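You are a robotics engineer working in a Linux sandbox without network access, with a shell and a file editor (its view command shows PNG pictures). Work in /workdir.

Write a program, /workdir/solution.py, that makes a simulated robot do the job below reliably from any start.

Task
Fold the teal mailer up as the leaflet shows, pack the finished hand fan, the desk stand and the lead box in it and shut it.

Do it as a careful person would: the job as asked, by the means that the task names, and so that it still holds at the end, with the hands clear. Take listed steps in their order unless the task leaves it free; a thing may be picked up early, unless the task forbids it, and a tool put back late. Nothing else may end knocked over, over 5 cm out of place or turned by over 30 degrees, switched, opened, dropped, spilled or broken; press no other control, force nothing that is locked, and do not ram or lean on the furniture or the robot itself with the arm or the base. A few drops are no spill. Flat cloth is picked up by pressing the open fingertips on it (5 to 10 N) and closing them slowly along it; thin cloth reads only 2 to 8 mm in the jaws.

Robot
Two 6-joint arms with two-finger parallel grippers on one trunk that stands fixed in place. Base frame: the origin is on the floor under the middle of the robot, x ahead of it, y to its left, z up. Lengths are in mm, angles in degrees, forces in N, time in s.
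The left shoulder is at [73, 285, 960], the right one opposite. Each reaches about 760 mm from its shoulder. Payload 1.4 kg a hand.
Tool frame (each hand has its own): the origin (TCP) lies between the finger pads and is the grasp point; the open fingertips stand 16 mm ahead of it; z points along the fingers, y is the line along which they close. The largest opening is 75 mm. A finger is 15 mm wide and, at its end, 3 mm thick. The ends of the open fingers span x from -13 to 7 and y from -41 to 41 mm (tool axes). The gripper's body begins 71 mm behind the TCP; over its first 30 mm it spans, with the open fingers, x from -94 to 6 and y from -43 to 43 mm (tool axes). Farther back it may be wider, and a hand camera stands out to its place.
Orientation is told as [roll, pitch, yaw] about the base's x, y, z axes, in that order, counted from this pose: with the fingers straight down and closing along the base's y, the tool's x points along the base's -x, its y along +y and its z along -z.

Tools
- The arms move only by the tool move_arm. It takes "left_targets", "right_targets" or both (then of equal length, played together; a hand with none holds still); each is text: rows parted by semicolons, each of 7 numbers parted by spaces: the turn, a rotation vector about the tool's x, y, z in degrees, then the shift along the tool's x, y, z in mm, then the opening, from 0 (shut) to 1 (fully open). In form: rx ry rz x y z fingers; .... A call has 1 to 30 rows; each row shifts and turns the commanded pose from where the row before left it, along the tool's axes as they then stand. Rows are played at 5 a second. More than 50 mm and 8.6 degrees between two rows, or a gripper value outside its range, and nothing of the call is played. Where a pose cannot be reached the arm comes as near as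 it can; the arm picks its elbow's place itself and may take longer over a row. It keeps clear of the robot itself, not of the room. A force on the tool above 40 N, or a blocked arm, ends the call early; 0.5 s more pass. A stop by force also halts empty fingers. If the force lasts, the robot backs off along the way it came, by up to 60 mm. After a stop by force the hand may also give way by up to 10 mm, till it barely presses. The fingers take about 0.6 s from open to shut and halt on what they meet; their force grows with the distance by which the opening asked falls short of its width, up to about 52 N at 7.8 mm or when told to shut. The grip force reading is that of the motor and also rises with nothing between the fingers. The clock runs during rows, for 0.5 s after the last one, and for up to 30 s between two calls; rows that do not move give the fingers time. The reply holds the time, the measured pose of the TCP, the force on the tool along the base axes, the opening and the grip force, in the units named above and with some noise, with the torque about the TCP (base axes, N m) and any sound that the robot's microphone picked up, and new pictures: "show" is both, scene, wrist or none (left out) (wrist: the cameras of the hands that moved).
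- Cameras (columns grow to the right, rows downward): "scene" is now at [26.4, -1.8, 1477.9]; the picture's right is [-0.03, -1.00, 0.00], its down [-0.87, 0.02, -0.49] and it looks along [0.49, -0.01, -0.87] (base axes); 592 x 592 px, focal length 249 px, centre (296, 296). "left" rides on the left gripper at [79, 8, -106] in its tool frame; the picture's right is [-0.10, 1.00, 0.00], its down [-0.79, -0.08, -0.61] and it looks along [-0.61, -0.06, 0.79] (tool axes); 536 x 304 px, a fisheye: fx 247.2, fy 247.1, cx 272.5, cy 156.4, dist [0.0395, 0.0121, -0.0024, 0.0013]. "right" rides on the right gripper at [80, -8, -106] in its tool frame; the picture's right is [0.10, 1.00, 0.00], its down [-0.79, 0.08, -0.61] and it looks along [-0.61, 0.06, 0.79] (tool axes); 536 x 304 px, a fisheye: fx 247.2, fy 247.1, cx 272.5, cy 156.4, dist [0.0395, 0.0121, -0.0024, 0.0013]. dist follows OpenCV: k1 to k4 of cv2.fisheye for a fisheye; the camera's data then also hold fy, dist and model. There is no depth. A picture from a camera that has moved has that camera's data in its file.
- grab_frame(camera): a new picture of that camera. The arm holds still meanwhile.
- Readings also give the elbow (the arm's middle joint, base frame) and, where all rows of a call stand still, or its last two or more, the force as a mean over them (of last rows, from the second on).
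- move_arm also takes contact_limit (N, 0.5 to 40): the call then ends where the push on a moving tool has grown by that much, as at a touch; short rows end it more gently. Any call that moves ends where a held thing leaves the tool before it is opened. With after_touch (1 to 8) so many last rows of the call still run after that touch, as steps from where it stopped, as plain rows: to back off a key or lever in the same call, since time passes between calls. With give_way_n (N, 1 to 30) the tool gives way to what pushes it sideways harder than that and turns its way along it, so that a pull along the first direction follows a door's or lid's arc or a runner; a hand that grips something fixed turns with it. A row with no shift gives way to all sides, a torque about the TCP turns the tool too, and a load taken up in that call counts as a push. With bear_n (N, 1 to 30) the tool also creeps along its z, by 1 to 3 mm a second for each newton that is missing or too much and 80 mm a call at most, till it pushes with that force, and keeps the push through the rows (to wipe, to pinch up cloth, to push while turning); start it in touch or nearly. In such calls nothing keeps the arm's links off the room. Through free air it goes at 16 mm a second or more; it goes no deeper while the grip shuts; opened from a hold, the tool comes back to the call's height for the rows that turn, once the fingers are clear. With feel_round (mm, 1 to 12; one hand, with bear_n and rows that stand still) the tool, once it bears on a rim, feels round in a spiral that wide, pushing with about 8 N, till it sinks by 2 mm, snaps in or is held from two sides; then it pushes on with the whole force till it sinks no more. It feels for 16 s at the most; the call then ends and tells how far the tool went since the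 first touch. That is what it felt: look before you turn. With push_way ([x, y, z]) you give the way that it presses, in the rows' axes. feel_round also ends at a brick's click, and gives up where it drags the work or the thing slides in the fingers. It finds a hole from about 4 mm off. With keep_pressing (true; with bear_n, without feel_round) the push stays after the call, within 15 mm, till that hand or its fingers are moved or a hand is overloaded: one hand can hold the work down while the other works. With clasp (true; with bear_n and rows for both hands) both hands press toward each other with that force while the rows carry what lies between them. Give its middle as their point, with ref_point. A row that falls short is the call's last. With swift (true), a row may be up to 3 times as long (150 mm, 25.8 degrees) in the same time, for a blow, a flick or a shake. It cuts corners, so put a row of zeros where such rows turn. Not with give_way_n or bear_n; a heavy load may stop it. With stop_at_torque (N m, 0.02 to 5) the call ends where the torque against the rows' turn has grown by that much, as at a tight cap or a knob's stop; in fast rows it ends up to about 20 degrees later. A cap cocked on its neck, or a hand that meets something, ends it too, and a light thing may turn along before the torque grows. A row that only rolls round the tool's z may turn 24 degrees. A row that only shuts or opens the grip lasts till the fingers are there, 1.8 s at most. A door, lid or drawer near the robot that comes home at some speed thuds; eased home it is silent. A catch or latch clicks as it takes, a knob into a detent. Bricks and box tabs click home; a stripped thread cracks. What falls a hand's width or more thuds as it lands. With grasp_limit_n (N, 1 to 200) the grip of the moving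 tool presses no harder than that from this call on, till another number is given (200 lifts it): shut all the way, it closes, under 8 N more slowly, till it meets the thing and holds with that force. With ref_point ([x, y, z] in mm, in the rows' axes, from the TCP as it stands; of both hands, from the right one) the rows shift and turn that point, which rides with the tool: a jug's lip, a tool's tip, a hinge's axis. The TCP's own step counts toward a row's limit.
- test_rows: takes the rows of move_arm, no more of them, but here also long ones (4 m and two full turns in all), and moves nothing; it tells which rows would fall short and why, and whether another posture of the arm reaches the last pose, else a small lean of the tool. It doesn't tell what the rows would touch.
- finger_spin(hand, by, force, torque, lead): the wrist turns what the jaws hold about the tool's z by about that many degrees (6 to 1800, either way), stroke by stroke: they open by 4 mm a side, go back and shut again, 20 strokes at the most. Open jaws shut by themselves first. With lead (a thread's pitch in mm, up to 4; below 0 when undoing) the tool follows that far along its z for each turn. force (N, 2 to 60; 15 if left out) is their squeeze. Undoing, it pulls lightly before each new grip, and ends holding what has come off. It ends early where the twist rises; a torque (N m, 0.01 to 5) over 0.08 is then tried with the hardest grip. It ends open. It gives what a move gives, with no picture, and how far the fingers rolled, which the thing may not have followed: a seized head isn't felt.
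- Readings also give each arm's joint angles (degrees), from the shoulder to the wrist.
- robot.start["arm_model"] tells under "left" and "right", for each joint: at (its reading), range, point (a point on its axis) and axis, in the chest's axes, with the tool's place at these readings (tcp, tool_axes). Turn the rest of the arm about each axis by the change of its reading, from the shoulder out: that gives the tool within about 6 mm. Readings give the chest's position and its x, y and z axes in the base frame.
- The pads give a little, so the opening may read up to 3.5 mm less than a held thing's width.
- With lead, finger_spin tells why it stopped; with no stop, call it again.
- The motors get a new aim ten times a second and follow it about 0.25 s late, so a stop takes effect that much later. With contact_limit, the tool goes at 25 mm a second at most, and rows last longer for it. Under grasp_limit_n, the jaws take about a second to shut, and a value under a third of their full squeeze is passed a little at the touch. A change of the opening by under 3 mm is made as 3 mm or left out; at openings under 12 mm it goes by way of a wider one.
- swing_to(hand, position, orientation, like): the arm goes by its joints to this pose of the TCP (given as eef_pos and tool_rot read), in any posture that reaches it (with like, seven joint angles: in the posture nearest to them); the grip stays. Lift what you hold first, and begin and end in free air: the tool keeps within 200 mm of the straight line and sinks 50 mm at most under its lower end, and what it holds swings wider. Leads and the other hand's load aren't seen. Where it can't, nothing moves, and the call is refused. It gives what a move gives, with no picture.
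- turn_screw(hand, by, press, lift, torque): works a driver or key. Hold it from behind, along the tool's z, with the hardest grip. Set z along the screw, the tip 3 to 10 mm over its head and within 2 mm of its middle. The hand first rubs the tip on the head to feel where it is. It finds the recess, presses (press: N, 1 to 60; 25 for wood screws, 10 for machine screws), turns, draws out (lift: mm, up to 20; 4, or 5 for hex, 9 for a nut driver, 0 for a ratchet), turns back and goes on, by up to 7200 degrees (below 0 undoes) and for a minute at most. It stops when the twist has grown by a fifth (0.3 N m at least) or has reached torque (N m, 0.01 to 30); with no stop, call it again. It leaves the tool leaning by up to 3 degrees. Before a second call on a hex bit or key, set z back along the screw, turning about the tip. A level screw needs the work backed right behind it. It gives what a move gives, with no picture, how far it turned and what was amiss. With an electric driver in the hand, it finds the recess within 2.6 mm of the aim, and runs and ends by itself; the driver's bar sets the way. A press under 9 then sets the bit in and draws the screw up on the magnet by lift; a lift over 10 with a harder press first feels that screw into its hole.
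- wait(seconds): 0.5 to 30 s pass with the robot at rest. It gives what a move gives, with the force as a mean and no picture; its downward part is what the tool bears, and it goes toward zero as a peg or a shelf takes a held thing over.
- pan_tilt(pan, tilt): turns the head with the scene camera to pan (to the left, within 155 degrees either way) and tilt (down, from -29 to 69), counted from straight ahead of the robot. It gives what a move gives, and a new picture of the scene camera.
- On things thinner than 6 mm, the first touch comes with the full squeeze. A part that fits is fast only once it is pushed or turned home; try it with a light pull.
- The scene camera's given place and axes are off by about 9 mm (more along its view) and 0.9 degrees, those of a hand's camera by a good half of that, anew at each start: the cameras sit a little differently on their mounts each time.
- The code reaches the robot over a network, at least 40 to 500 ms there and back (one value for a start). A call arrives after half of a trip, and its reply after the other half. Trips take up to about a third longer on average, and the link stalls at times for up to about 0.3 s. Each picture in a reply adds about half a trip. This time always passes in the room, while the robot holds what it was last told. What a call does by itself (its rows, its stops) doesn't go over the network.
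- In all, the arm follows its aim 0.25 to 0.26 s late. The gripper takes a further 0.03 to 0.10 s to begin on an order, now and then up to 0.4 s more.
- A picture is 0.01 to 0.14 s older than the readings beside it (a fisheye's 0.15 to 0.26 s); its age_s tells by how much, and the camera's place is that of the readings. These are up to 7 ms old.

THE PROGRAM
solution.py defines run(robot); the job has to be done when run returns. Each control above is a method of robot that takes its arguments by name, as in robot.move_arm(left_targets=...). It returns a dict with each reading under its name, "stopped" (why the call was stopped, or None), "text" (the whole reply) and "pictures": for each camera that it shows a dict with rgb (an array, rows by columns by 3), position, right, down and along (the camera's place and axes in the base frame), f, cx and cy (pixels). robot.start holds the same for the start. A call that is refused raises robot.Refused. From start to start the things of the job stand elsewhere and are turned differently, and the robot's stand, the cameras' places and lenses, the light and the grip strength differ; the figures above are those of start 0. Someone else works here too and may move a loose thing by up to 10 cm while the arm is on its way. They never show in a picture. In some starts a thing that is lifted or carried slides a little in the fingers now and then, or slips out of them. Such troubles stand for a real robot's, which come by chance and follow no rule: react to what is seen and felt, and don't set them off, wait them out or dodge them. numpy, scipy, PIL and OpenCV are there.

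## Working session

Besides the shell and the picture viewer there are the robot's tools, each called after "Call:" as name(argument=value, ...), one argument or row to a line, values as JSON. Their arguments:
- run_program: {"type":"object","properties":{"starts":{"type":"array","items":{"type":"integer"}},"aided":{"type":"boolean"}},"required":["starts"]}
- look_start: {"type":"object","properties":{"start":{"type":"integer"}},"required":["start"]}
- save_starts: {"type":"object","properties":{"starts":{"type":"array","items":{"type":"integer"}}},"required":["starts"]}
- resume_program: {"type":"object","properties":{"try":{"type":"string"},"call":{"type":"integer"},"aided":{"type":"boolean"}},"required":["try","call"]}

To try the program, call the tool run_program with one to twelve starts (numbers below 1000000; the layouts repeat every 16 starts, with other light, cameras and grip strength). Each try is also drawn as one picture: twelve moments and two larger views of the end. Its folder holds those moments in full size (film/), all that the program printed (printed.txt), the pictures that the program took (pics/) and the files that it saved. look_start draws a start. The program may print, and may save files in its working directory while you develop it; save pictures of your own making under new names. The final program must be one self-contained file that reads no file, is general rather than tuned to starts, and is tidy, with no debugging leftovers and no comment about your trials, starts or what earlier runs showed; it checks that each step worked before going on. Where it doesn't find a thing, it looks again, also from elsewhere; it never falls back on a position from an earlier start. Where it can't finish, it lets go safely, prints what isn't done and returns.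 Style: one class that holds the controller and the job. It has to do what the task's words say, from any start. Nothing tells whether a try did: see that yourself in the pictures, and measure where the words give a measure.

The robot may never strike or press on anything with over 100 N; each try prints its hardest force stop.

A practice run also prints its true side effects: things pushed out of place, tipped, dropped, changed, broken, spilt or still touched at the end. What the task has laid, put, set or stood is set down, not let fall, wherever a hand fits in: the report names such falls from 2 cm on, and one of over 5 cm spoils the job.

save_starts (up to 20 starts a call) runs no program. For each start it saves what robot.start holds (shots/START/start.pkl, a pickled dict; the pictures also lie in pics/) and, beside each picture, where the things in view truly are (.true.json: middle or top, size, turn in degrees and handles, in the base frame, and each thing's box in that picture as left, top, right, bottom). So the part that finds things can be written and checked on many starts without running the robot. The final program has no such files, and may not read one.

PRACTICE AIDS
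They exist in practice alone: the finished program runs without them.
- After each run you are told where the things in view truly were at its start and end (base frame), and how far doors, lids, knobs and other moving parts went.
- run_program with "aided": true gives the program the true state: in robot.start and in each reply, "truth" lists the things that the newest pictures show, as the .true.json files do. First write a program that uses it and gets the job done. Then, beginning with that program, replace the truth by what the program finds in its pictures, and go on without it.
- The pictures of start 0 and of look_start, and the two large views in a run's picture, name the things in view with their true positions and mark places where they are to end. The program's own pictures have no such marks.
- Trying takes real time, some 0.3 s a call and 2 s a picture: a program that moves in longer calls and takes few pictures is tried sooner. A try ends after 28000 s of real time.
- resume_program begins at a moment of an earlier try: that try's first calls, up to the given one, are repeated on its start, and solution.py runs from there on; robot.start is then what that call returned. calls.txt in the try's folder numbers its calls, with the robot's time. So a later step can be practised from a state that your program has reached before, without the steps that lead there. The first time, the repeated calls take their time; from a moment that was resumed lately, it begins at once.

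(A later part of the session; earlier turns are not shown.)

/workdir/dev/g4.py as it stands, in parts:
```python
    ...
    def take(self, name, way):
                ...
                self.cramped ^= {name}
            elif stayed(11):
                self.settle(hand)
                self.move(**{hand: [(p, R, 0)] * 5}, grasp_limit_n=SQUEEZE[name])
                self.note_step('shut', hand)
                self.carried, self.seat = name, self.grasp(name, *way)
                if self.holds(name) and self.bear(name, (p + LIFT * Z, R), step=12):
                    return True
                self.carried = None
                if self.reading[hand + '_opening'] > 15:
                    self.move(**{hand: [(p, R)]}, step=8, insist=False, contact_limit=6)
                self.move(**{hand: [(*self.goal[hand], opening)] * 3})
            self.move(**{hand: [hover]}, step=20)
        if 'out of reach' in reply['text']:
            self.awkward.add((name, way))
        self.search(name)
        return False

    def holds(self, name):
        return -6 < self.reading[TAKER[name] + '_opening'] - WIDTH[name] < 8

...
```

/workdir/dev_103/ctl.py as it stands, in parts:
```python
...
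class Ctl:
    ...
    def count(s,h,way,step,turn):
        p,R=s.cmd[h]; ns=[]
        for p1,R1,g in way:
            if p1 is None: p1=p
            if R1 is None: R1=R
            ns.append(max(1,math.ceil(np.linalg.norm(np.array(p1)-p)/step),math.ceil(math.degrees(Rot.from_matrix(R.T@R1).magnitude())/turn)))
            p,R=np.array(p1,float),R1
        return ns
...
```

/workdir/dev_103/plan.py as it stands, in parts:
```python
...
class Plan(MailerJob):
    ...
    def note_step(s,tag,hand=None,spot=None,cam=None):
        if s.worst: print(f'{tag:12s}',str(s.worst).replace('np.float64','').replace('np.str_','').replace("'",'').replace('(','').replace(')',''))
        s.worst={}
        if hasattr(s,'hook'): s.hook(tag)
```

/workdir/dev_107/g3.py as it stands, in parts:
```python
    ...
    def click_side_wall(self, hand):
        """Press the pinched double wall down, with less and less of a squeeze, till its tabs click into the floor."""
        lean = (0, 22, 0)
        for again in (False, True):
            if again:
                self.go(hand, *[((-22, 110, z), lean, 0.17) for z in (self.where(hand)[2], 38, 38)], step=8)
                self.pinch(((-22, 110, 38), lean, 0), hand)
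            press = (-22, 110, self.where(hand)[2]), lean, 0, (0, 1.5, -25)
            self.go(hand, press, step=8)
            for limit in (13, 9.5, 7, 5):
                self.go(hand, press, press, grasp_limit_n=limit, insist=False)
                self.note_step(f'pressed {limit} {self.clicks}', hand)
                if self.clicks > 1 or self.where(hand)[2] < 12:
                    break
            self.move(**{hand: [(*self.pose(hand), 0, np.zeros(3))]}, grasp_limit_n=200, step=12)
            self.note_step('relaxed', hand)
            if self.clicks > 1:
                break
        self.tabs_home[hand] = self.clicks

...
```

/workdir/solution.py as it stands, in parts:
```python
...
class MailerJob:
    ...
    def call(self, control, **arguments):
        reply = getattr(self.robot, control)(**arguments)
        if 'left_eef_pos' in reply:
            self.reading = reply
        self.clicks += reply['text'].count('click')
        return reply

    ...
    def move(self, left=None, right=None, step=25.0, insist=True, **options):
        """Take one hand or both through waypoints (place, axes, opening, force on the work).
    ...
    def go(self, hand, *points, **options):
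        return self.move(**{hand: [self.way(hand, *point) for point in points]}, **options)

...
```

```bash
cd /workdir; cat runs/108_start352/printed.txt | tail -8; grep -n "" runs/108_start352/calls.txt | tail -75 | cut -c1-230; grep -n "click_side_wall\|press_side_wall\|hand_over\|leave_side_wall\|hold_side_wall" dev/g*.py; grep -n "def fold_sides" -A40 dev/g*.py | head -60; grep -h "^pressed\|^relaxed\|^topped\|^on top" runs/10[0-6]_start*/printed.txt | head -5
```

```text
Stopped: the tabs of the left side wall do not click home. Not done: fold in the ears and the side walls; pack the desk stand, the lead box and the hand fan; tuck in the wings and the flap and shut the lid.
234:234 444.9 s move_arm
235:235 446.1 s move_arm
236:236 447.3 s move_arm
237:237 449.5 s move_arm
238:238 450.5 s move_arm
239:239 452.7 s move_arm
240:240 457.8 s move_arm
241:241 462.4 s move_arm
242:242 463.9 s move_arm
243:243 467.6 s wait
244:244 470.7 s move_arm
245:245 472.7 s move_arm
246:246 476.7 s move_arm
247:247 477.9 s move_arm
248:248 481.7 s wait
249:249 484.5 s move_arm
250:250 486.4 s move_arm
251:251 487.6 s move_arm
252:252 490.6 s move_arm
253:253 492.0 s move_arm
254:254 495.6 s move_arm
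255:255 497.2 s move_arm
256:256 498.2 s move_arm
257:257 499.6 s move_arm
258:258 501.6 s move_arm
259:259 503.2 s move_arm
260:260 506.1 s move_arm
261:261 507.5 s move_arm
262:262 509.1 s move_arm
263:263 511.5 s move_arm
264:264 512.7 s move_arm
265:265 514.9 s move_arm
266:266 516.1 s move_arm
267:267 517.1 s move_arm
268:268 523.2 s move_arm
269:269 523.5 s grab_frame
270:270 524.4 s grab_frame
271:271 527.0 s move_arm
272:272 528.0 s move_arm
273:273 529.0 s move_arm
274:274 530.2 s move_arm
275:275 532.3 s move_arm
276:276 534.5 s move_arm
277:277 538.5 s move_arm
278:278 538.8 s grab_frame
279:279 541.8 s move_arm
280:280 542.8 s move_arm
281:281 543.8 s move_arm
282:282 545.0 s move_arm
283:283 547.0 s move_arm
284:284 549.9 s move_arm
285:285 554.2 s move_arm
286:286 554.5 s grab_frame
287:287 557.6 s move_arm
288:288 558.6 s move_arm
289:289 559.6 s move_arm
290:290 560.8 s move_arm
291:291 562.8 s move_arm
292:292 565.6 s move_arm
293:293 569.9 s move_arm
294:294 570.2 s grab_frame
295:295 573.1 s move_arm
296:296 574.1 s move_arm
297:297 575.1 s move_arm
298:298 576.3 s move_arm
299:299 577.3 s move_arm
300:300 578.5 s move_arm
301:301 580.5 s move_arm
302:302 583.5 s move_arm
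303:303 588.0 s move_arm
304:304 589.4 s move_arm
305:305 591.1 s move_arm
306:306 592.1 s move_arm
307:307 593.1 s move_arm
308:308 596.7 s move_arm
dev/g3.py:176:    def click_side_wall(self, hand):
dev/g3.py:196:    def press_side_wall(self, hand):
dev/g3.py:213:    def hand_over(self, hand):
dev/g3.py:222:    def leave_side_wall(self, *hands):
dev/g4.py:238:        self.hold_side_wall(OTHER[hand])
dev/g4.py:244:        self.leave_side_wall(OTHER[hand])
dev/g5.py:9:    def hold_side_wall(self, hand):
dev/g5.py:22:            self.leave_side_wall(hand)
dev/g7.py:31:        self.click_side_wall(first)
dev/g7.py:33:        self.hand_over(first)
dev/g7.py:36:        self.click_side_wall(second)
dev/g7.py:38:        self.leave_side_wall(*HANDS)
dev/g7.py:44:            self.press_side_wall(hand)
dev/g7.py:52:            self.hold_side_wall('right')
dev/g7.py:55:            self.leave_side_wall('right')
dev/g7.py:26:    def fold_sides(self):
dev/g7.py-27-        first, second = self.first, OTHER[self.first]
dev/g7.py-28-        self.fold_ears(first)
dev/g7.py-29-        self.dress_back_wall(first)
dev/g7.py-30-        self.roll_side_wall(first)
dev/g7.py-31-        self.click_side_wall(first)
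dev/g7.py-32-        self.mark('first side')
dev/g7.py-33-        self.hand_over(first)
dev/g7.py-34-        self.fold_ears(second)
dev/g7.py-35-        self.roll_side_wall(second)
dev/g7.py-36-        self.click_side_wall(second)
dev/g7.py-37-        self.follow_grip()
dev/g7.py-38-        self.leave_side_wall(*HANDS)
dev/g7.py-39-        self.angles.update(front=90, back=89, lid=1, flap=1, left_wing=2, right_wing=2)
dev/g7.py-40-        if not self.locate():
dev/g7.py-41-            raise RuntimeError('the box does not stand as it should')
dev/g7.py-42-        self.note_step('sides left', 'left')
dev/g7.py-43-        for hand in HANDS:
dev/g7.py-44-            self.press_side_wall(hand)
dev/g7.py-45-
dev/g7.py-46-    def pack_things(self):
dev/g7.py-47-        for name in (STAND, LEAD_BOX, FAN):
dev/g7.py-48-            self.pack(name)
dev/g7.py-49-
dev/g7.py-50-    def shut(self):
dev/g7.py-51-        for _ in range(3):
dev/g7.py-52-            self.hold_side_wall('right')
dev/g7.py-53-            self.shift_box(min(440, self.far - 215), -25)
dev/g7.py-54-            self.fold_flap('left')
dev/g7.py-55-            self.leave_side_wall('right')
dev/g7.py-56-            self.mark('flap')
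dev/g7.py-57-            self.fold_wings()
dev/g7.py-58-            self.mark('wings')
dev/g7.py-59-            if self.tuck_wings():
dev/g7.py-60-                self.mark('wings in')
dev/g7.py-61-                return self.shut_lid()
dev/g7.py-62-        raise RuntimeError('the wings do not go into the box')
dev/g7.py-63-
dev/g7.py-64-    def let_go_of_all(self):
dev/g7.py-65-        """Set down what is carried, open both hands and take them away."""
dev/g7.py-66-        if self.carried:
```

```bash
cd /workdir; python3 - <<'E'
p='dev/g4.py'; s=open(p).read()
old="""                self.carried = None
                if self.reading[hand + '_opening'] > 15:
                    self.move(**{hand: [(p, R)]}, step=8, insist=False, contact_limit=6)
                self.move(**{hand: [(*self.goal[hand], opening)] * 3})
            self.move(**{hand: [hover]}, step=20)
"""
new="""                self.carried = None
                self.call('wait', seconds=1.5)
                if self.reading[hand + '_opening'] > 15:
                    self.move(**{hand: [(p, R)]}, step=8, insist=False, contact_limit=6)
                self.free_fingers(hand, opening)
            self.move(**{hand: [hover]}, step=20)
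"""
assert old in s
s=s.replace(old,new)
old="""    def holds(self, name):
"""
new='''    def free_fingers(self, hand, opening):
        """Open a hand; fingers that cannot open because they are inside a thing are shut to come out of it."""
        self.move(**{hand: [(*self.goal[hand], opening)] * 7})
        if self.reading[hand + '_opening'] < 75 * opening - 10:
            self.move(**{hand: [(*self.goal[hand], 0)] * 7})
            if self.reading[hand + '_opening'] > 15:
                self.move(**{hand: [(*self.goal[hand], opening)] * 7})

    def holds(self, name):
'''
assert s.count(old)==1
s=s.replace(old,new); open(p,'w').write(s)
p='dev/g3.py'; s=open(p).read()
old="""        for again in (False, True):
            if again:
                self.go(hand, *[((-22, 110, z), lean, 0.17)"""
new="""        for again in range(4):
            if again:
                self.go(hand, *[((-22, 110, z), lean, 0.17)"""
assert old in s
s=s.replace(old,new)
old="""            self.note_step('relaxed', hand)
            if self.clicks > 1:
"""
new="""            self.note_step('relaxed', hand)
            if self.clicks > (0 if again else 1):
"""
assert old in s
s=s.replace(old,new); open(p,'w').write(s)
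E
python3 dev/final.py; diff solution_107.py solution.py; grep -n "def move" -A32 solution.py | head -60; python3 -c "import solution"; cp solution.py solution_109.py
```

```text
unused methods set() unused attrs set()
unknown self. set()
unused top set()
1916 lines; longest [119, 120, 120, 120, 120] over 120: 0
1168c1168
<         for again in (False, True):
---
>         for again in range(4):
1179c1179
<             if self.clicks > 1:
---
>             if self.clicks > (0 if again else 1):
1273a1274
>                 self.call('wait', seconds=1.5)
1276c1277
<                 self.move(**{hand: [(*self.goal[hand], opening)] * 3})
---
>                 self.free_fingers(hand, opening)
1281a1283,1290
> 
>     def free_fingers(self, hand, opening):
>         """Open a hand; fingers that cannot open because they are inside a thing are shut to come out of it."""
>         self.move(**{hand: [(*self.goal[hand], opening)] * 7})
>         if self.reading[hand + '_opening'] < 75 * opening - 10:
>             self.move(**{hand: [(*self.goal[hand], 0)] * 7})
>             if self.reading[hand + '_opening'] > 15:
>                 self.move(**{hand: [(*self.goal[hand], opening)] * 7})
416:    def move(self, left=None, right=None, step=25.0, insist=True, **options):
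417-        """Take one hand or both through waypoints (place, axes, opening, force on the work).
418-
419-        What a waypoint leaves out stays as it is.  Each joint is led by what friction and the
420-        force will hold it back.  Where a touch on the table stops a hand on its course, it goes on once.
421-        """
422-        ways = {}
423-        for hand, way in (('left', left), ('right', right)):
424-            if way is not None:
425-                ways[hand] = [(*self.goal[hand], self.opening[hand], self.push[hand])]
426-                for point in way:
427-                    point = (*point, None, None, None, None)[:4]
428-                    ways[hand].append(tuple(old if new is None else new for old, new in zip(ways[hand][-1], point)))
429-        rows, heads_for = {hand: [] for hand in ways}, []
430-        for i in range(1, max(map(len, ways.values()))):
431-            legs = {hand: (way[min(i, len(way)) - 1], way[min(i, len(way) - 1)]) for hand, way in ways.items()}
432-            lengths = [apart(a, b) + (2.5 * np.linalg.norm(b[3] - a[3]), 0) for a, b in legs.values()]
433-            count = max(1, math.ceil(np.max(np.divide(lengths, (step, 6.5))) - 1e-6))
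434-            heads_for += [i] * count
435-            for hand, (a, b) in legs.items():
436-                rows[hand] += [(*between(a, b, t), b[2], a[3] + t * (b[3] - a[3]))
437-                               for t in np.linspace(0, 1, count + 1)[1:]]
438-        for hand, way in ways.items():
439-            if apart(way[0], way[-1])[0] > 45:
440-                self.trim[hand] = np.zeros(6)
441-            if not way[1][3].any():
442-                self.goal[hand] = self.pose(hand)
443-        done = 0
444-        while done < len(heads_for):
445-            aims = {hand: [self.aim(hand, *row) for row in rows[hand][done:done + 24]] for hand in ways}
446-            reply, played = self.play(aims, **options)
447-            done += played
448-            if reply['stopped'] and (self.carried or 'left the tool' not in reply['stopped']):
```

Call:
run_program(
  starts=[399,400,401,402,403,404,405,406,407,408,409,410],
)

```text
start 399: the program ran to its end; ended at 855 s after 434 calls; force stops 0; side effects: none; picture: runs/109_start399/film.png
truly, at the start (base frame, mm): teal mailer middle [362.0, -72.0, 741.0], turned -90.0 degrees; finished hand fan middle [521.0, 265.0, 762.0], turned -39.0 degrees; teal mailer inside top [366.0, -72.0, 743.0], turned -90.0 degrees; desk stand middle [258.0, -361.0, 753.0], turned -4.0 degrees; lead box middle [552.0, -306.0, 751.0], turned 95.0 degrees; teal mailer left front ear middle [267.0, 67.0, 741.0], turned to -0.0 degrees (shut 90.0, open 0.0); teal mailer right wall top middle [361.0, -254.0, 741.0], turned to 0.0 degrees (shut 90.0, open 0.0); teal mailer right front ear middle [266.0, -211.0, 741.0], turned to -0.0 degrees (shut 90.0, open 0.0); teal mailer right outer wall middle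 [361.0, -218.0, 741.0], turned to 0.0 degrees (shut 90.0, open 0.0); teal mailer right inner wall middle [361.0, -289.0, 741.0], turned to 0.0 degrees (shut 90.0, open 0.0); teal mailer left outer wall middle [362.0, 74.0, 741.0], turned to 0.0 degrees (shut 90.0, open 0.0); teal mailer front wall middle [266.0, -72.0, 741.0], turned to 0.0 degrees (shut 90.0, open 0.0); teal mailer left wall top middle [363.0, 110.0, 741.0], turned to 0.0 degrees (shut 90.0, open 0.0); teal mailer left inner wall middle [363.0, 145.0, 741.0], turned to 0.0 degrees (shut 90.0, open 0.0); teal mailer right back ear middle [457.0, -211.0, 741.0], turned to 0.0 degrees (shut 90.0, open 0.0); teal mailer left back ear middle [458.0, 66.0, 741.0], turned to 0.0 degrees (shut 90.0, open 0.0)
truly, at the end (base frame, mm): finished hand fan middle [390.0, -29.0, 765.0], turned -87.0 degrees; black charging lead middle [329.0, 563.0, 742.0]; folded orange t-shirt middle [410.0, -574.0, 769.0], turned -89.0 degrees; folded orange t-shirt middle [416.0, -582.0, 749.0], turned -91.0 degrees; narrow black plug middle [451.0, 538.0, 745.0], turned -90.0 degrees; wide black plug middle [452.0, 586.0, 745.0], turned -90.0 degrees; teal mailer right wall top middle [408.0, -139.0, 807.0], turned to 80.4 degrees (shut 90.0, open 0.0); teal mailer right outer wall middle [408.0, -142.0, 774.0], turned to 89.7 degrees (shut 90.0, open 0.0); teal mailer right inner wall middle [408.0, -135.0, 776.0], turned to 98.9 degrees (shut 90.0, open 0.0); narrow yellow plug middle [451.0, 673.0, 745.0], turned -90.0 degrees; teal mailer left wall top middle [405.0, 82.0, 807.0], turned to 82.1 degrees (shut 90.0, open 0.0); teal mailer left outer wall middle [405.0, 85.0, 774.0], turned to 89.6 degrees (shut 90.0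, open 0.0); pink and blue fan jig middle [599.0, 543.0, 770.0], turned -90.0 degrees; teal mailer left inner wall middle [405.0, 78.0, 775.0], turned to 97.2 degrees (shut 90.0, open 0.0); teal mailer left lid wing middle [405.0, 74.0, 780.0], turned to 89.1 degrees (shut 90.0, open 0.0)
truly, parts that move: teal mailer left front ear turns from 90 (shut) to 0 (open) degrees: -0 at the start, -0 to 172 on the way, 89.6 at the end; teal mailer right wall top turns from 90 (shut) to 0 (open) degrees: 0 at the start, 0 to 81.2 on the way, 80.4 at the end; teal mailer right front ear turns from 90 (shut) to 0 (open) degrees: -0 at the start, -0 to 169.5 on the way, 89.6 at the end; teal mailer right outer wall turns from 90 (shut) to 0 (open) degrees: 0 at the start, -0.1 to 90.4 on the way, 89.7 at the end; teal mailer right inner wall turns from 90 (shut) to 0 (open) degrees: 0 at the start, 0 to 111.8 on the way, 98.9 at the end; teal mailer left outer wall turns from 90 (shut) to 0 (open) degrees: 0 at the start, 0 to 90.6 on the way, 89.6 at the end; teal mailer front wall turns from 90 (shut) to 0 (open) degrees: 0 at the start, 0 to 108.6 on the way, 89.2 at the end; teal mailer left wall top turns from 90 (shut) to 0 (open) degrees: 0 at the start, 0 to 89.7 on the way, 82.1 at the end
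The mailer is folded, packed and shut.

start 400: the program ran to its end; ended at 759 s after 431 calls; force stops 0; side effects: none; picture: runs/109_start400/film.png
truly, at the start (base frame, mm): teal mailer middle [402.0, -107.0, 741.0], turned -88.0 degrees; finished hand fan middle [641.0, 224.0, 762.0], turned 95.0 degrees; teal mailer inside top [406.0, -107.0, 743.0], turned -88.0 degrees; desk stand middle [478.0, -407.0, 753.0], turned -51.0 degrees; lead box middle [575.0, -397.0, 751.0], turned 175.0 degrees; teal mailer left front ear middle [303.0, 29.0, 741.0], turned to -0.0 degrees (shut 90.0, open 0.0); teal mailer front wall middle [306.0, -109.0, 741.0], turned to 0.0 degrees (shut 90.0, open 0.0); teal mailer left outer wall middle [398.0, 39.0, 741.0], turned to 0.0 degrees (shut 90.0, open 0.0); teal mailer left wall top middle [397.0, 75.0, 741.0], turned to 0.0 degrees (shut 90.0, open 0.0); teal mailer left inner wall middle [396.0, 110.0, 741.0], turned to 0.0 degrees (shut 90.0, open 0.0); teal mailer left back ear middle [493.0, 35.0, 741.0], turned to 0.0 degrees (shut 90.0, open 0.0); teal mailer right front ear middle [311.0, -248.0, 741.0], turned to -0.0 degrees (shut 90.0, open 0.0); teal mailer back wall middle [499.0, -104.0, 741.0], turned to -0.0 degrees (shut 90.0, open 0.0); teal mailer right outer wall middle [406.0, -253.0, 741.0], turned to 0.0 degrees (shut 90.0, open 0.0); teal mailer right wall top middle [407.0, -288.0, 741.0], turned to 0.0 degrees (shut 90.0, open 0.0); teal mailer right inner wall middle [408.0, -324.0, 741.0], turned to 0.0 degrees (shut 90.0, open 0.0)
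truly, at the end (base frame, mm): finished hand fan middle [402.0, -28.0, 765.0], turned -85.0 degrees; black charging lead middle [429.0, 513.0, 742.0]; teal mailer right wall top middle [424.0, -141.0, 807.0], turned to 82.2 degrees (shut 90.0, open 0.0); folded orange t-shirt middle [510.0, -624.0, 769.0], turned -89.0 degrees; teal mailer right outer wall middle [425.0, -144.0, 774.0], turned to 89.6 degrees (shut 90.0, open 0.0); teal mailer right inner wall middle [424.0, -137.0, 775.0], turned to 97.1 degrees (shut 90.0, open 0.0); folded orange t-shirt middle [516.0, -632.0, 749.0], turned -91.0 degrees; narrow black plug middle [551.0, 489.0, 745.0], turned -90.0 degrees; wide black plug middle [552.0, 536.0, 745.0], turned -90.0 degrees; teal mailer left wall top middle [414.0, 79.0, 807.0], turned to 80.6 degrees (shut 90.0, open 0.0); narrow yellow plug middle [551.0, 624.0, 745.0], turned -90.0 degrees; teal mailer left outer wall middle [414.0, 83.0, 774.0], turned to 89.7 degrees (shut 90.0, open 0.0); teal mailer left inner wall middle [414.0, 75.0, 776.0], turned to 98.7 degrees (shut 90.0, open 0.0); teal mailer left lid wing middle [414.0, 71.0, 780.0], turned to 89.1 degrees (shut 90.0, open 0.0); teal mailer front wall middle [355.0, -34.0, 774.0], turned to 89.2 degrees (shut 90.0, open 0.0); teal mailer tuck flap middle [358.0, -34.0, 773.0], turned to 88.7 degrees (shut 90.0, open 0.0)
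truly, parts that move: teal mailer left front ear turns from 90 (shut) to 0 (open) degrees: -0 at the start, -0 to 172 on the way, 89.6 at the end; teal mailer front wall turns from 90 (shut) to 0 (open) degrees: 0 at the start, 0 to 108.2 on the way, 89.2 at the end; teal mailer left outer wall turns from 90 (shut) to 0 (open) degrees: 0 at the start, -1.7 to 90.6 on the way, 89.7 at the end; teal mailer left wall top turns from 90 (shut) to 0 (open) degrees: 0 at the start, 0 to 82.7 on the way, 80.6 at the end; teal mailer left inner wall turns from 90 (shut) to 0 (open) degrees: 0 at the start, 0 to 114.4 on the way, 98.7 at the end; teal mailer left back ear turns from 90 (shut) to 0 (open) degrees: 0 at the start, -31.6 to 141.6 on the way, 89.6 at the end; teal mailer right front ear turns from 90 (shut) to 0 (open) degrees: -0 at the start, -0 to 3 on the way, 1.2 at the end; teal mailer back wall turns from 90 (shut) to 0 (open) degrees: -0 at the start, -0.1 to 92.1 on the way, 90.9 at the end
The mailer is folded, packed and shut.

start 401: the program ran to its end; ended at 938 s after 478 calls; force stops 1, the hardest at 40 N; side effects: none; picture: runs/109_start401/film.png
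truly, at the start (base frame, mm): teal mailer middle [417.0, -3.0, 741.0], turned -65.0 degrees; finished hand fan middle [507.0, 413.0, 762.0], turned 165.0 degrees; teal mailer inside top [420.0, -1.0, 743.0], turned -65.0 degrees; desk stand middle [375.0, -258.0, 753.0], turned -84.0 degrees; lead box middle [651.0, -118.0, 751.0], turned 3.0 degrees; teal mailer front wall middle [330.0, -44.0, 741.0], turned to 0.0 degrees (shut 90.0, open 0.0); teal mailer right front ear middle [389.0, -169.0, 741.0], turned to -0.0 degrees (shut 90.0, open 0.0); teal mailer right outer wall middle [479.0, -135.0, 741.0], turned to 0.0 degrees (shut 90.0, open 0.0); teal mailer left inner wall middle [324.0, 194.0, 741.0], turned to 0.0 degrees (shut 90.0, open 0.0); teal mailer left wall top middle [339.0, 162.0, 741.0], turned to 0.0 degrees (shut 90.0, open 0.0); teal mailer right wall top middle [494.0, -167.0, 741.0], turned to 0.0 degrees (shut 90.0, open 0.0); teal mailer left outer wall middle [355.0, 129.0, 741.0], turned to 0.0 degrees (shut 90.0, open 0.0); teal mailer left front ear middle [272.0, 82.0, 741.0], turned to -0.0 degrees (shut 90.0, open 0.0); teal mailer right inner wall middle [509.0, -199.0, 741.0], turned to 0.0 degrees (shut 90.0, open 0.0); teal mailer left back ear middle [444.0, 163.0, 741.0], turned to 0.0 degrees (shut 90.0, open 0.0); teal mailer back wall middle [504.0, 38.0, 741.0], turned to -0.0 degrees (shut 90.0, open 0.0)
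truly, at the end (base frame, mm): finished hand fan middle [379.0, -8.0, 765.0], turned -90.0 degrees; folded orange t-shirt middle [452.0, -489.0, 769.0], turned -90.0 degrees; folded orange t-shirt middle [461.0, -493.0, 749.0], turned -92.0 degrees; black charging lead middle [379.0, 663.0, 742.0]; teal mailer right wall top middle [404.0, -121.0, 807.0], turned to 85.7 degrees (shut 90.0, open 0.0); teal mailer left wall top middle [398.0, 100.0, 807.0], turned to 80.3 degrees (shut 90.0, open 0.0); teal mailer right outer wall middle [404.0, -124.0, 774.0], turned to 89.6 degrees (shut 90.0, open 0.0); teal mailer right inner wall middle [404.0, -117.0, 775.0], turned to 93.6 degrees (shut 90.0, open 0.0); teal mailer left outer wall middle [398.0, 103.0, 774.0], turned to 89.7 degrees (shut 90.0, open 0.0); narrow black plug middle [501.0, 638.0, 745.0], turned -90.0 degrees; teal mailer left inner wall middle [398.0, 96.0, 776.0], turned to 99.0 degrees (shut 90.0, open 0.0); teal mailer left lid wing middle [398.0, 92.0, 780.0], turned to 89.1 degrees (shut 90.0, open 0.0); wide black plug middle [502.0, 686.0, 745.0], turned -90.0 degrees
truly, parts that move: teal mailer front wall turns from 90 (shut) to 0 (open) degrees: 0 at the start, 0 to 108 on the way, 89.3 at the end; teal mailer right front ear turns from 90 (shut) to 0 (open) degrees: -0 at the start, -0 to 171.2 on the way, 89.6 at the end; teal mailer right outer wall turns from 90 (shut) to 0 (open) degrees: 0 at the start, 0 to 90.4 on the way, 89.6 at the end; teal mailer left inner wall turns from 90 (shut) to 0 (open) degrees: 0 at the start, 0 to 113.3 on the way, 99 at the end; teal mailer left wall top turns from 90 (shut) to 0 (open) degrees: 0 at the start, 0 to 80.3 on the way, 80.3 at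 the end; teal mailer right wall top turns from 90 (shut) to 0 (open) degrees: 0 at the start, 0 to 91.1 on the way, 85.7 at the end; teal mailer left outer wall turns from 90 (shut) to 0 (open) degrees: 0 at the start, -0.1 to 89.7 on the way, 89.7 at the end; teal mailer left front ear turns from 90 (shut) to 0 (open) degrees: -0 at the start, -0 to 3.2 on the way, 1.2 at the end
The mailer is folded, packed and shut.

start 402: the program ran to its end; ended at 938 s after 466 calls; force stops 0; side effects: none; picture: runs/109_start402/film.png
truly, at the start (base frame, mm): teal mailer middle [329.0, -9.0, 741.0], turned -69.0 degrees; finished hand fan middle [342.0, 334.0, 762.0], turned -59.0 degrees; teal mailer inside top [333.0, -7.0, 743.0], turned -69.0 degrees; desk stand middle [599.0, -308.0, 753.0], turned -109.0 degrees; lead box middle [393.0, -351.0, 751.0], turned -92.0 degrees; teal mailer right wall top middle [395.0, -178.0, 741.0], turned to 0.0 degrees (shut 90.0, open 0.0); teal mailer right outer wall middle [382.0, -145.0, 741.0], turned to 0.0 degrees (shut 90.0, open 0.0); teal mailer left outer wall middle [277.0, 128.0, 741.0], turned to 0.0 degrees (shut 90.0, open 0.0); teal mailer right front ear middle [290.0, -172.0, 741.0], turned to -0.0 degrees (shut 90.0, open 0.0); teal mailer right inner wall middle [408.0, -211.0, 741.0], turned to 0.0 degrees (shut 90.0, open 0.0); teal mailer left back ear middle [369.0, 155.0, 741.0], turned to 0.0 degrees (shut 90.0, open 0.0); teal mailer left wall top middle [264.0, 161.0, 741.0], turned to 0.0 degrees (shut 90.0, open 0.0); teal mailer left inner wall middle [251.0, 194.0, 741.0], turned to 0.0 degrees (shut 90.0, open 0.0); teal mailer left front ear middle [191.0, 87.0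, 741.0], turned to -0.0 degrees (shut 90.0, open 0.0); teal mailer back wall middle [420.0, 26.0, 741.0], turned to -0.0 degrees (shut 90.0, open 0.0); teal mailer right back ear middle [468.0, -104.0, 741.0], turned to 0.0 degrees (shut 90.0, open 0.0)
truly, at the end (base frame, mm): finished hand fan middle [394.0, -23.0, 765.0], turned -87.0 degrees; black charging lead middle [279.0, 563.0, 742.0]; folded orange t-shirt middle [360.0, -574.0, 769.0], turned -89.0 degrees; folded orange t-shirt middle [366.0, -582.0, 749.0], turned -91.0 degrees; narrow black plug middle [401.0, 538.0, 745.0], turned -90.0 degrees; wide black plug middle [402.0, 586.0, 745.0], turned -90.0 degrees; teal mailer right wall top middle [415.0, -135.0, 807.0], turned to 80.3 degrees (shut 90.0, open 0.0); teal mailer right outer wall middle [415.0, -138.0, 774.0], turned to 89.7 degrees (shut 90.0, open 0.0); pink and blue fan jig middle [549.0, 543.0, 770.0], turned -90.0 degrees; teal mailer right inner wall middle [415.0, -131.0, 776.0], turned to 98.9 degrees (shut 90.0, open 0.0); teal mailer left wall top middle [407.0, 85.0, 807.0], turned to 81.6 degrees (shut 90.0, open 0.0); teal mailer left outer wall middle [407.0, 89.0, 774.0], turned to 89.6 degrees (shut 90.0, open 0.0); teal mailer left inner wall middle [407.0, 81.0, 775.0], turned to 97.7 degrees (shut 90.0, open 0.0); teal mailer left lid wing middle [408.0, 77.0, 780.0], turned to 89.1 degrees (shut 90.0, open 0.0)
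truly, parts that move: teal mailer right wall top turns from 90 (shut) to 0 (open) degrees: 0 at the start, 0 to 91.9 on the way, 80.3 at the end; teal mailer right outer wall turns from 90 (shut) to 0 (open) degrees: 0 at the start, -0.2 to 90.5 on the way, 89.7 at the end; teal mailer left outer wall turns from 90 (shut) to 0 (open) degrees: 0 at the start, -0.1 to 90.4 on the way, 89.6 at the end; teal mailer right front ear turns from 90 (shut) to 0 (open) degrees: -0 at the start, -0 to 171.8 on the way, 89.6 at the end; teal mailer right inner wall turns from 90 (shut) to 0 (open) degrees: 0 at the start, 0 to 114.1 on the way, 98.9 at the end; teal mailer left back ear turns from 90 (shut) to 0 (open) degrees: 0 at the start, -39.7 to 155.5 on the way, 89.6 at the end; teal mailer left wall top turns from 90 (shut) to 0 (open) degrees: 0 at the start, 0 to 90.7 on the way, 81.6 at the end; teal mailer left inner wall turns from 90 (shut) to 0 (open) degrees: 0 at the start, 0 to 109.5 on the way, 97.7 at the end
The mailer is folded, packed and shut.

start 403: the program ran to its end; ended at 892 s after 469 calls; force stops 0; side effects: none; picture: runs/109_start403/film.png
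truly, at the start (base frame, mm): teal mailer middle [350.0, 96.0, 741.0], turned -118.0 degrees; finished hand fan middle [426.0, 397.0, 762.0], turned -12.0 degrees; teal mailer inside top [353.0, 94.0, 743.0], turned -118.0 degrees; desk stand middle [368.0, -256.0, 753.0], turned 163.0 degrees; lead box middle [623.0, -174.0, 751.0], turned 146.0 degrees; teal mailer right inner wall middle [249.0, -96.0, 741.0], turned to 0.0 degrees (shut 90.0, open 0.0); teal mailer right wall top middle [265.0, -65.0, 741.0], turned to 0.0 degrees (shut 90.0, open 0.0); teal mailer right back ear middle [369.0, -71.0, 741.0], turned to 0.0 degrees (shut 90.0, open 0.0); teal mailer right outer wall middle [282.0, -33.0, 741.0], turned to 0.0 degrees (shut 90.0, open 0.0); teal mailer right lid wing middle [461.0, -106.0, 741.0], turned to 0.0 degrees (shut 90.0, open 0.0); teal mailer right front ear middle [201.0, 18.0, 741.0], turned to -0.0 degrees (shut 90.0, open 0.0); teal mailer front wall middle [265.0, 141.0, 741.0], turned to 0.0 degrees (shut 90.0, open 0.0); teal mailer back wall middle [435.0, 51.0, 741.0], turned to -0.0 degrees (shut 90.0, open 0.0); teal mailer left front ear middle [330.0, 263.0, 741.0], turned to -0.0 degrees (shut 90.0, open 0.0); teal mailer left outer wall middle [418.0, 225.0, 741.0], turned to 0.0 degrees (shut 90.0, open 0.0); teal mailer lid middle [519.0, 7.0, 741.0], turned to -0.0 degrees (shut 90.0, open 0.0)
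truly, at the end (base frame, mm): finished hand fan middle [389.0, -20.0, 765.0], turned -87.0 degrees; folded orange t-shirt middle [408.0, -478.0, 769.0], turned -89.0 degrees; folded orange t-shirt middle [416.0, -483.0, 749.0], turned -92.0 degrees; black charging lead middle [329.0, 663.0, 742.0]; narrow black plug middle [451.0, 638.0, 745.0], turned -90.0 degrees; teal mailer right wall top middle [416.0, -129.0, 807.0], turned to 83.4 degrees (shut 90.0, open 0.0); teal mailer right outer wall middle [416.0, -132.0, 774.0], turned to 89.6 degrees (shut 90.0, open 0.0); teal mailer right inner wall middle [416.0, -125.0, 775.0], turned to 95.9 degrees (shut 90.0, open 0.0); wide black plug middle [452.0, 686.0, 745.0], turned -90.0 degrees; teal mailer left wall top middle [402.0, 91.0, 807.0], turned to 80.8 degrees (shut 90.0, open 0.0); teal mailer left outer wall middle [402.0, 94.0, 774.0], turned to 89.6 degrees (shut 90.0, open 0.0); teal mailer left inner wall middle [402.0, 87.0, 776.0], turned to 98.5 degrees (shut 90.0, open 0.0); teal mailer left lid wing middle [402.0, 83.0, 780.0], turned to 89.1 degrees (shut 90.0, open 0.0)
truly, parts that move: teal mailer right inner wall turns from 90 (shut) to 0 (open) degrees: 0 at the start, 0 to 113.8 on the way, 95.9 at the end; teal mailer right wall top turns from 90 (shut) to 0 (open) degrees: 0 at the start, 0 to 88.5 on the way, 83.4 at the end; teal mailer right back ear turns from 90 (shut) to 0 (open) degrees: 0 at the start, -30.4 to 145 on the way, 89.6 at the end; teal mailer right outer wall turns from 90 (shut) to 0 (open) degrees: 0 at the start, 0 to 90.6 on the way, 89.6 at the end; teal mailer right lid wing turns from 90 (shut) to 0 (open) degrees: 0 at the start, -14.3 to 119.5 on the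 way, 89.1 at the end; teal mailer right front ear turns from 90 (shut) to 0 (open) degrees: -0 at the start, -0 to 172 on the way, 89.6 at the end; teal mailer front wall turns from 90 (shut) to 0 (open) degrees: 0 at the start, 0 to 108.3 on the way, 89.2 at the end; teal mailer back wall turns from 90 (shut) to 0 (open) degrees: -0 at the start, -0.1 to 92.1 on the way, 90.8 at the end
The mailer is folded, packed and shut.

start 404: the program ran to its end; ended at 881 s after 444 calls; force stops 0; side effects: none; picture: runs/109_start404/film.png
truly, at the start (base frame, mm): teal mailer middle [324.0, 44.0, 741.0], turned -94.0 degrees; finished hand fan middle [546.0, 307.0, 762.0], turned 34.0 degrees; teal mailer inside top [328.0, 43.0, 743.0], turned -94.0 degrees; desk stand middle [421.0, -281.0, 753.0], turned 1.0 degrees; lead box middle [651.0, -130.0, 751.0], turned -96.0 degrees; teal mailer right outer wall middle [315.0, -102.0, 741.0], turned to 0.0 degrees (shut 90.0, open 0.0); teal mailer right wall top middle [312.0, -138.0, 741.0], turned to 0.0 degrees (shut 90.0, open 0.0); teal mailer right inner wall middle [310.0, -173.0, 741.0], turned to 0.0 degrees (shut 90.0, open 0.0); teal mailer right back ear middle [410.0, -101.0, 741.0], turned to 0.0 degrees (shut 90.0, open 0.0); teal mailer right front ear middle [220.0, -89.0, 741.0], turned to -0.0 degrees (shut 90.0, open 0.0); teal mailer left outer wall middle [333.0, 189.0, 741.0], turned to 0.0 degrees (shut 90.0, open 0.0); teal mailer left front ear middle [238.0, 188.0, 741.0], turned to -0.0 degrees (shut 90.0, open 0.0); teal mailer left wall top middle [335.0, 225.0, 741.0], turned to 0.0 degrees (shut 90.0, open 0.0); teal mailer back wall middle [420.0, 37.0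, 741.0], turned to -0.0 degrees (shut 90.0, open 0.0); teal mailer front wall middle [228.0, 50.0, 741.0], turned to 0.0 degrees (shut 90.0, open 0.0); teal mailer right lid wing middle [508.0, -95.0, 741.0], turned to 0.0 degrees (shut 90.0, open 0.0)
truly, at the end (base frame, mm): finished hand fan middle [402.0, -15.0, 765.0], turned -87.0 degrees; folded orange t-shirt middle [410.0, -524.0, 769.0], turned -89.0 degrees; folded orange t-shirt middle [416.0, -532.0, 749.0], turned -91.0 degrees; black charging lead middle [329.0, 613.0, 742.0]; narrow black plug middle [451.0, 589.0, 745.0], turned -90.0 degrees; wide black plug middle [452.0, 636.0, 745.0], turned -90.0 degrees; teal mailer right wall top middle [424.0, -124.0, 807.0], turned to 81.4 degrees (shut 90.0, open 0.0); teal mailer right outer wall middle [424.0, -128.0, 774.0], turned to 89.6 degrees (shut 90.0, open 0.0); teal mailer right inner wall middle [424.0, -120.0, 776.0], turned to 97.9 degrees (shut 90.0, open 0.0); teal mailer left wall top middle [413.0, 96.0, 807.0], turned to 80.1 degrees (shut 90.0, open 0.0); teal mailer left outer wall middle [413.0, 99.0, 774.0], turned to 89.7 degrees (shut 90.0, open 0.0); teal mailer left inner wall middle [413.0, 92.0, 776.0], turned to 99.2 degrees (shut 90.0, open 0.0); teal mailer left lid wing middle [414.0, 88.0, 780.0], turned to 89.1 degrees (shut 90.0, open 0.0); narrow yellow plug middle [451.0, 724.0, 745.0], turned -90.0 degrees; pink and blue fan jig middle [599.0, 593.0, 770.0], turned -90.0 degrees
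truly, parts that move: teal mailer right outer wall turns from 90 (shut) to 0 (open) degrees: 0 at the start, -0.1 to 90.6 on the way, 89.6 at the end; teal mailer right wall top turns from 90 (shut) to 0 (open) degrees: 0 at the start, 0 to 91.5 on the way, 81.4 at the end; teal mailer right inner wall turns from 90 (shut) to 0 (open) degrees: 0 at the start, 0 to 111.6 on the way, 97.9 at the end; teal mailer right back ear turns from 90 (shut) to 0 (open) degrees: 0 at the start, -30.7 to 143.6 on the way, 89.6 at the end; teal mailer right front ear turns from 90 (shut) to 0 (open) degrees: -0 at the start, -0 to 171.7 on the way, 89.7 at the end; teal mailer left outer wall turns from 90 (shut) to 0 (open) degrees: 0 at the start, -0.1 to 90.4 on the way, 89.7 at the end; teal mailer left front ear turns from 90 (shut) to 0 (open) degrees: -0 at the start, -0 to 150.2 on the way, 89.6 at the end; teal mailer left wall top turns from 90 (shut) to 0 (open) degrees: 0 at the start, 0 to 89.1 on the way, 80.1 at the end
The mailer is folded, packed and shut.

start 405: the program ran to its end; ended at 838 s after 448 calls; force stops 0; side effects: none; picture: runs/109_start405/film.png
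truly, at the start (base frame, mm): teal mailer middle [382.0, 16.0, 741.0], turned -84.0 degrees; finished hand fan middle [464.0, 368.0, 762.0], turned 22.0 degrees; teal mailer inside top [386.0, 16.0, 743.0], turned -84.0 degrees; desk stand middle [654.0, -219.0, 753.0], turned -115.0 degrees; lead box middle [561.0, -212.0, 751.0], turned -129.0 degrees; teal mailer left front ear middle [272.0, 143.0, 741.0], turned to -0.0 degrees (shut 90.0, open 0.0); teal mailer left outer wall middle [365.0, 161.0, 741.0], turned to 0.0 degrees (shut 90.0, open 0.0); teal mailer front wall middle [286.0, 5.0, 741.0], turned to 0.0 degrees (shut 90.0, open 0.0); teal mailer left wall top middle [361.0, 196.0, 741.0], turned to 0.0 degrees (shut 90.0, open 0.0); teal mailer left inner wall middle [357.0, 232.0, 741.0], turned to 0.0 degrees (shut 90.0, open 0.0); teal mailer left back ear middle [461.0, 164.0, 741.0], turned to 0.0 degrees (shut 90.0, open 0.0); teal mailer back wall middle [478.0, 27.0, 741.0], turned to -0.0 degrees (shut 90.0, open 0.0); folded orange t-shirt middle [460.0, -524.0, 769.0], turned -89.0 degrees; teal mailer right front ear middle [303.0, -133.0, 741.0], turned to -0.0 degrees (shut 90.0, open 0.0); teal mailer right outer wall middle [398.0, -129.0, 741.0], turned to 0.0 degrees (shut 90.0, open 0.0); folded orange t-shirt middle [466.0, -532.0, 749.0], turned -91.0 degrees
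truly, at the end (base frame, mm): finished hand fan middle [393.0, -13.0, 765.0], turned -89.0 degrees; folded orange t-shirt middle [460.0, -524.0, 769.0], turned -89.0 degrees; folded orange t-shirt middle [466.0, -532.0, 749.0], turned -91.0 degrees; black charging lead middle [379.0, 613.0, 742.0]; narrow black plug middle [501.0, 588.0, 745.0], turned -90.0 degrees; teal mailer right wall top middle [415.0, -124.0, 807.0], turned to 80.6 degrees (shut 90.0, open 0.0); teal mailer right outer wall middle [415.0, -127.0, 774.0], turned to 89.7 degrees (shut 90.0, open 0.0); teal mailer right inner wall middle [414.0, -120.0, 776.0], turned to 98.7 degrees (shut 90.0, open 0.0); teal mailer left wall top middle [412.0, 97.0, 807.0], turned to 82.4 degrees (shut 90.0, open 0.0); wide black plug middle [502.0, 636.0, 745.0], turned -90.0 degrees; teal mailer left outer wall middle [412.0, 100.0, 774.0], turned to 89.6 degrees (shut 90.0, open 0.0); teal mailer left inner wall middle [412.0, 93.0, 775.0], turned to 96.9 degrees (shut 90.0, open 0.0); teal mailer left lid wing middle [412.0, 89.0, 780.0], turned to 89.1 degrees (shut 90.0, open 0.0)
truly, parts that move: teal mailer left front ear turns from 90 (shut) to 0 (open) degrees: -0 at the start, -0 to 166.2 on the way, 89.6 at the end; teal mailer left outer wall turns from 90 (shut) to 0 (open) degrees: 0 at the start, -0.7 to 90.5 on the way, 89.6 at the end; teal mailer front wall turns from 90 (shut) to 0 (open) degrees: 0 at the start, 0 to 108.2 on the way, 89.2 at the end; teal mailer left wall top turns from 90 (shut) to 0 (open) degrees: 0 at the start, 0 to 91.4 on the way, 82.4 at the end; teal mailer left inner wall turns from 90 (shut) to 0 (open) degrees: 0 at the start, 0 to 113.1 on the way, 96.9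 at the end; teal mailer left back ear turns from 90 (shut) to 0 (open) degrees: 0 at the start, -31.3 to 167.9 on the way, 89.6 at the end; teal mailer back wall turns from 90 (shut) to 0 (open) degrees: -0 at the start, -0 to 92.1 on the way, 90.9 at the end; teal mailer right front ear turns from 90 (shut) to 0 (open) degrees: -0 at the start, -0 to 172 on the way, 89.8 at the end
The mailer is folded, packed and shut.

start 406: the program ran to its end; ended at 872 s after 454 calls; force stops 0; side effects: none; picture: runs/109_start406/film.png
truly, at the start (base frame, mm): teal mailer middle [269.0, -25.0, 741.0], turned -90.0 degrees; finished hand fan middle [524.0, 239.0, 762.0], turned -140.0 degrees; teal mailer inside top [273.0, -25.0, 743.0], turned -90.0 degrees; desk stand middle [234.0, -331.0, 753.0], turned -5.0 degrees; lead box middle [334.0, -342.0, 751.0], turned 40.0 degrees; teal mailer right inner wall middle [268.0, -243.0, 741.0], turned to 0.0 degrees (shut 90.0, open 0.0); teal mailer left outer wall middle [270.0, 121.0, 741.0], turned to 0.0 degrees (shut 90.0, open 0.0); teal mailer right wall top middle [269.0, -207.0, 741.0], turned to 0.0 degrees (shut 90.0, open 0.0); teal mailer right back ear middle [364.0, -164.0, 741.0], turned to 0.0 degrees (shut 90.0, open 0.0); teal mailer front wall middle [173.0, -25.0, 741.0], turned to 0.0 degrees (shut 90.0, open 0.0); teal mailer back wall middle [366.0, -26.0, 741.0], turned to -0.0 degrees (shut 90.0, open 0.0); teal mailer left wall top middle [270.0, 156.0, 741.0], turned to 0.0 degrees (shut 90.0, open 0.0); teal mailer right outer wall middle [269.0, -171.0, 741.0], turned to 0.0 degrees (shut 90.0, open 0.0); teal mailer left front ear middle [175.0, 114.0, 741.0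], turned to -0.0 degrees (shut 90.0, open 0.0); teal mailer left back ear middle [365.0, 113.0, 741.0], turned to 0.0 degrees (shut 90.0, open 0.0); teal mailer left inner wall middle [270.0, 192.0, 741.0], turned to 0.0 degrees (shut 90.0, open 0.0)
truly, at the end (base frame, mm): finished hand fan middle [381.0, -21.0, 765.0], turned -88.0 degrees; black charging lead middle [279.0, 563.0, 742.0]; folded orange t-shirt middle [357.0, -576.0, 769.0], turned -88.0 degrees; folded orange t-shirt middle [365.0, -582.0, 749.0], turned -91.0 degrees; narrow black plug middle [401.0, 539.0, 745.0], turned -90.0 degrees; wide black plug middle [402.0, 586.0, 745.0], turned -90.0 degrees; teal mailer right wall top middle [402.0, -134.0, 807.0], turned to 80.7 degrees (shut 90.0, open 0.0); teal mailer right outer wall middle [402.0, -138.0, 774.0], turned to 89.6 degrees (shut 90.0, open 0.0); teal mailer right inner wall middle [402.0, -131.0, 776.0], turned to 98.6 degrees (shut 90.0, open 0.0); pink and blue fan jig middle [549.0, 543.0, 770.0], turned -90.0 degrees; teal mailer left wall top middle [394.0, 86.0, 807.0], turned to 84.2 degrees (shut 90.0, open 0.0); teal mailer left outer wall middle [394.0, 89.0, 774.0], turned to 89.6 degrees (shut 90.0, open 0.0); teal mailer left inner wall middle [394.0, 82.0, 775.0], turned to 95.2 degrees (shut 90.0, open 0.0); teal mailer left lid wing middle [395.0, 78.0, 780.0], turned to 89.1 degrees (shut 90.0, open 0.0)
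truly, parts that move: teal mailer right inner wall turns from 90 (shut) to 0 (open) degrees: 0 at the start, 0 to 113.9 on the way, 98.6 at the end; teal mailer left outer wall turns from 90 (shut) to 0 (open) degrees: 0 at the start, -0.1 to 90.4 on the way, 89.6 at the end; teal mailer right wall top turns from 90 (shut) to 0 (open) degrees: 0 at the start, 0 to 92.4 on the way, 80.7 at the end; teal mailer right back ear turns from 90 (shut) to 0 (open) degrees: 0 at the start, -40.1 to 160 on the way, 89.6 at the end; teal mailer front wall turns from 90 (shut) to 0 (open) degrees: 0 at the start, 0 to 107.4 on the way, 89.3 at the end; teal mailer back wall turns from 90 (shut) to 0 (open) degrees: -0 at the start, -0 to 92.1 on the way, 90.9 at the end; teal mailer left wall top turns from 90 (shut) to 0 (open) degrees: 0 at the start, 0 to 91.2 on the way, 84.2 at the end; teal mailer right outer wall turns from 90 (shut) to 0 (open) degrees: 0 at the start, -0.5 to 90.4 on the way, 89.6 at the end
The mailer is folded, packed and shut.

start 407: the program ran to its end; ended at 851 s after 432 calls; force stops 0; side effects: none; picture: runs/109_start407/film.png
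truly, at the start (base frame, mm): teal mailer middle [418.0, 53.0, 741.0], turned -109.0 degrees; finished hand fan middle [584.0, 278.0, 762.0], turned 148.0 degrees; teal mailer inside top [422.0, 52.0, 743.0], turned -109.0 degrees; desk stand middle [567.0, -212.0, 753.0], turned 3.0 degrees; lead box middle [363.0, -275.0, 751.0], turned 17.0 degrees; teal mailer front wall middle [327.0, 84.0, 741.0], turned to 0.0 degrees (shut 90.0, open 0.0); teal mailer left front ear middle [373.0, 215.0, 741.0], turned to -0.0 degrees (shut 90.0, open 0.0); teal mailer right front ear middle [283.0, -47.0, 741.0], turned to -0.0 degrees (shut 90.0, open 0.0); teal mailer right wall top middle [359.0, -119.0, 741.0], turned to 0.0 degrees (shut 90.0, open 0.0); teal mailer right inner wall middle [348.0, -153.0, 741.0], turned to 0.0 degrees (shut 90.0, open 0.0); teal mailer right outer wall middle [371.0, -85.0, 741.0], turned to 0.0 degrees (shut 90.0, open 0.0); teal mailer left outer wall middle [466.0, 191.0, 741.0], turned to 0.0 degrees (shut 90.0, open 0.0); teal mailer left wall top middle [477.0, 225.0, 741.0], turned to 0.0 degrees (shut 90.0, open 0.0); teal mailer back wall middle [510.0, 22.0, 741.0], turned to -0.0 degrees (shut 90.0, open 0.0); teal mailer right back ear middle [463.0, -109.0, 741.0], turned to 0.0 degrees (shut 90.0, open 0.0); teal mailer left inner wall middle [489.0, 258.0, 741.0], turned to 0.0 degrees (shut 90.0, open 0.0)
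truly, at the end (base frame, mm): finished hand fan middle [387.0, -18.0, 765.0], turned -86.0 degrees; folded orange t-shirt middle [460.0, -524.0, 769.0], turned -89.0 degrees; folded orange t-shirt middle [466.0, -532.0, 749.0], turned -91.0 degrees; black charging lead middle [379.0, 613.0, 742.0]; teal mailer right wall top middle [410.0, -128.0, 807.0], turned to 81.4 degrees (shut 90.0, open 0.0); narrow black plug middle [501.0, 588.0, 745.0], turned -90.0 degrees; teal mailer right outer wall middle [410.0, -131.0, 774.0], turned to 89.6 degrees (shut 90.0, open 0.0); teal mailer right inner wall middle [410.0, -124.0, 776.0], turned to 97.9 degrees (shut 90.0, open 0.0); teal mailer right lid wing middle [410.0, -120.0, 780.0], turned to 89.1 degrees (shut 90.0, open 0.0); teal mailer left wall top middle [398.0, 92.0, 807.0], turned to 80.7 degrees (shut 90.0, open 0.0); wide black plug middle [502.0, 636.0, 745.0], turned -90.0 degrees; teal mailer left outer wall middle [397.0, 96.0, 774.0], turned to 89.6 degrees (shut 90.0, open 0.0); teal mailer left inner wall middle [398.0, 89.0, 776.0], turned to 98.6 degrees (shut 90.0, open 0.0); teal mailer left lid wing middle [398.0, 85.0, 780.0], turned to 89.1 degrees (shut 90.0, open 0.0)
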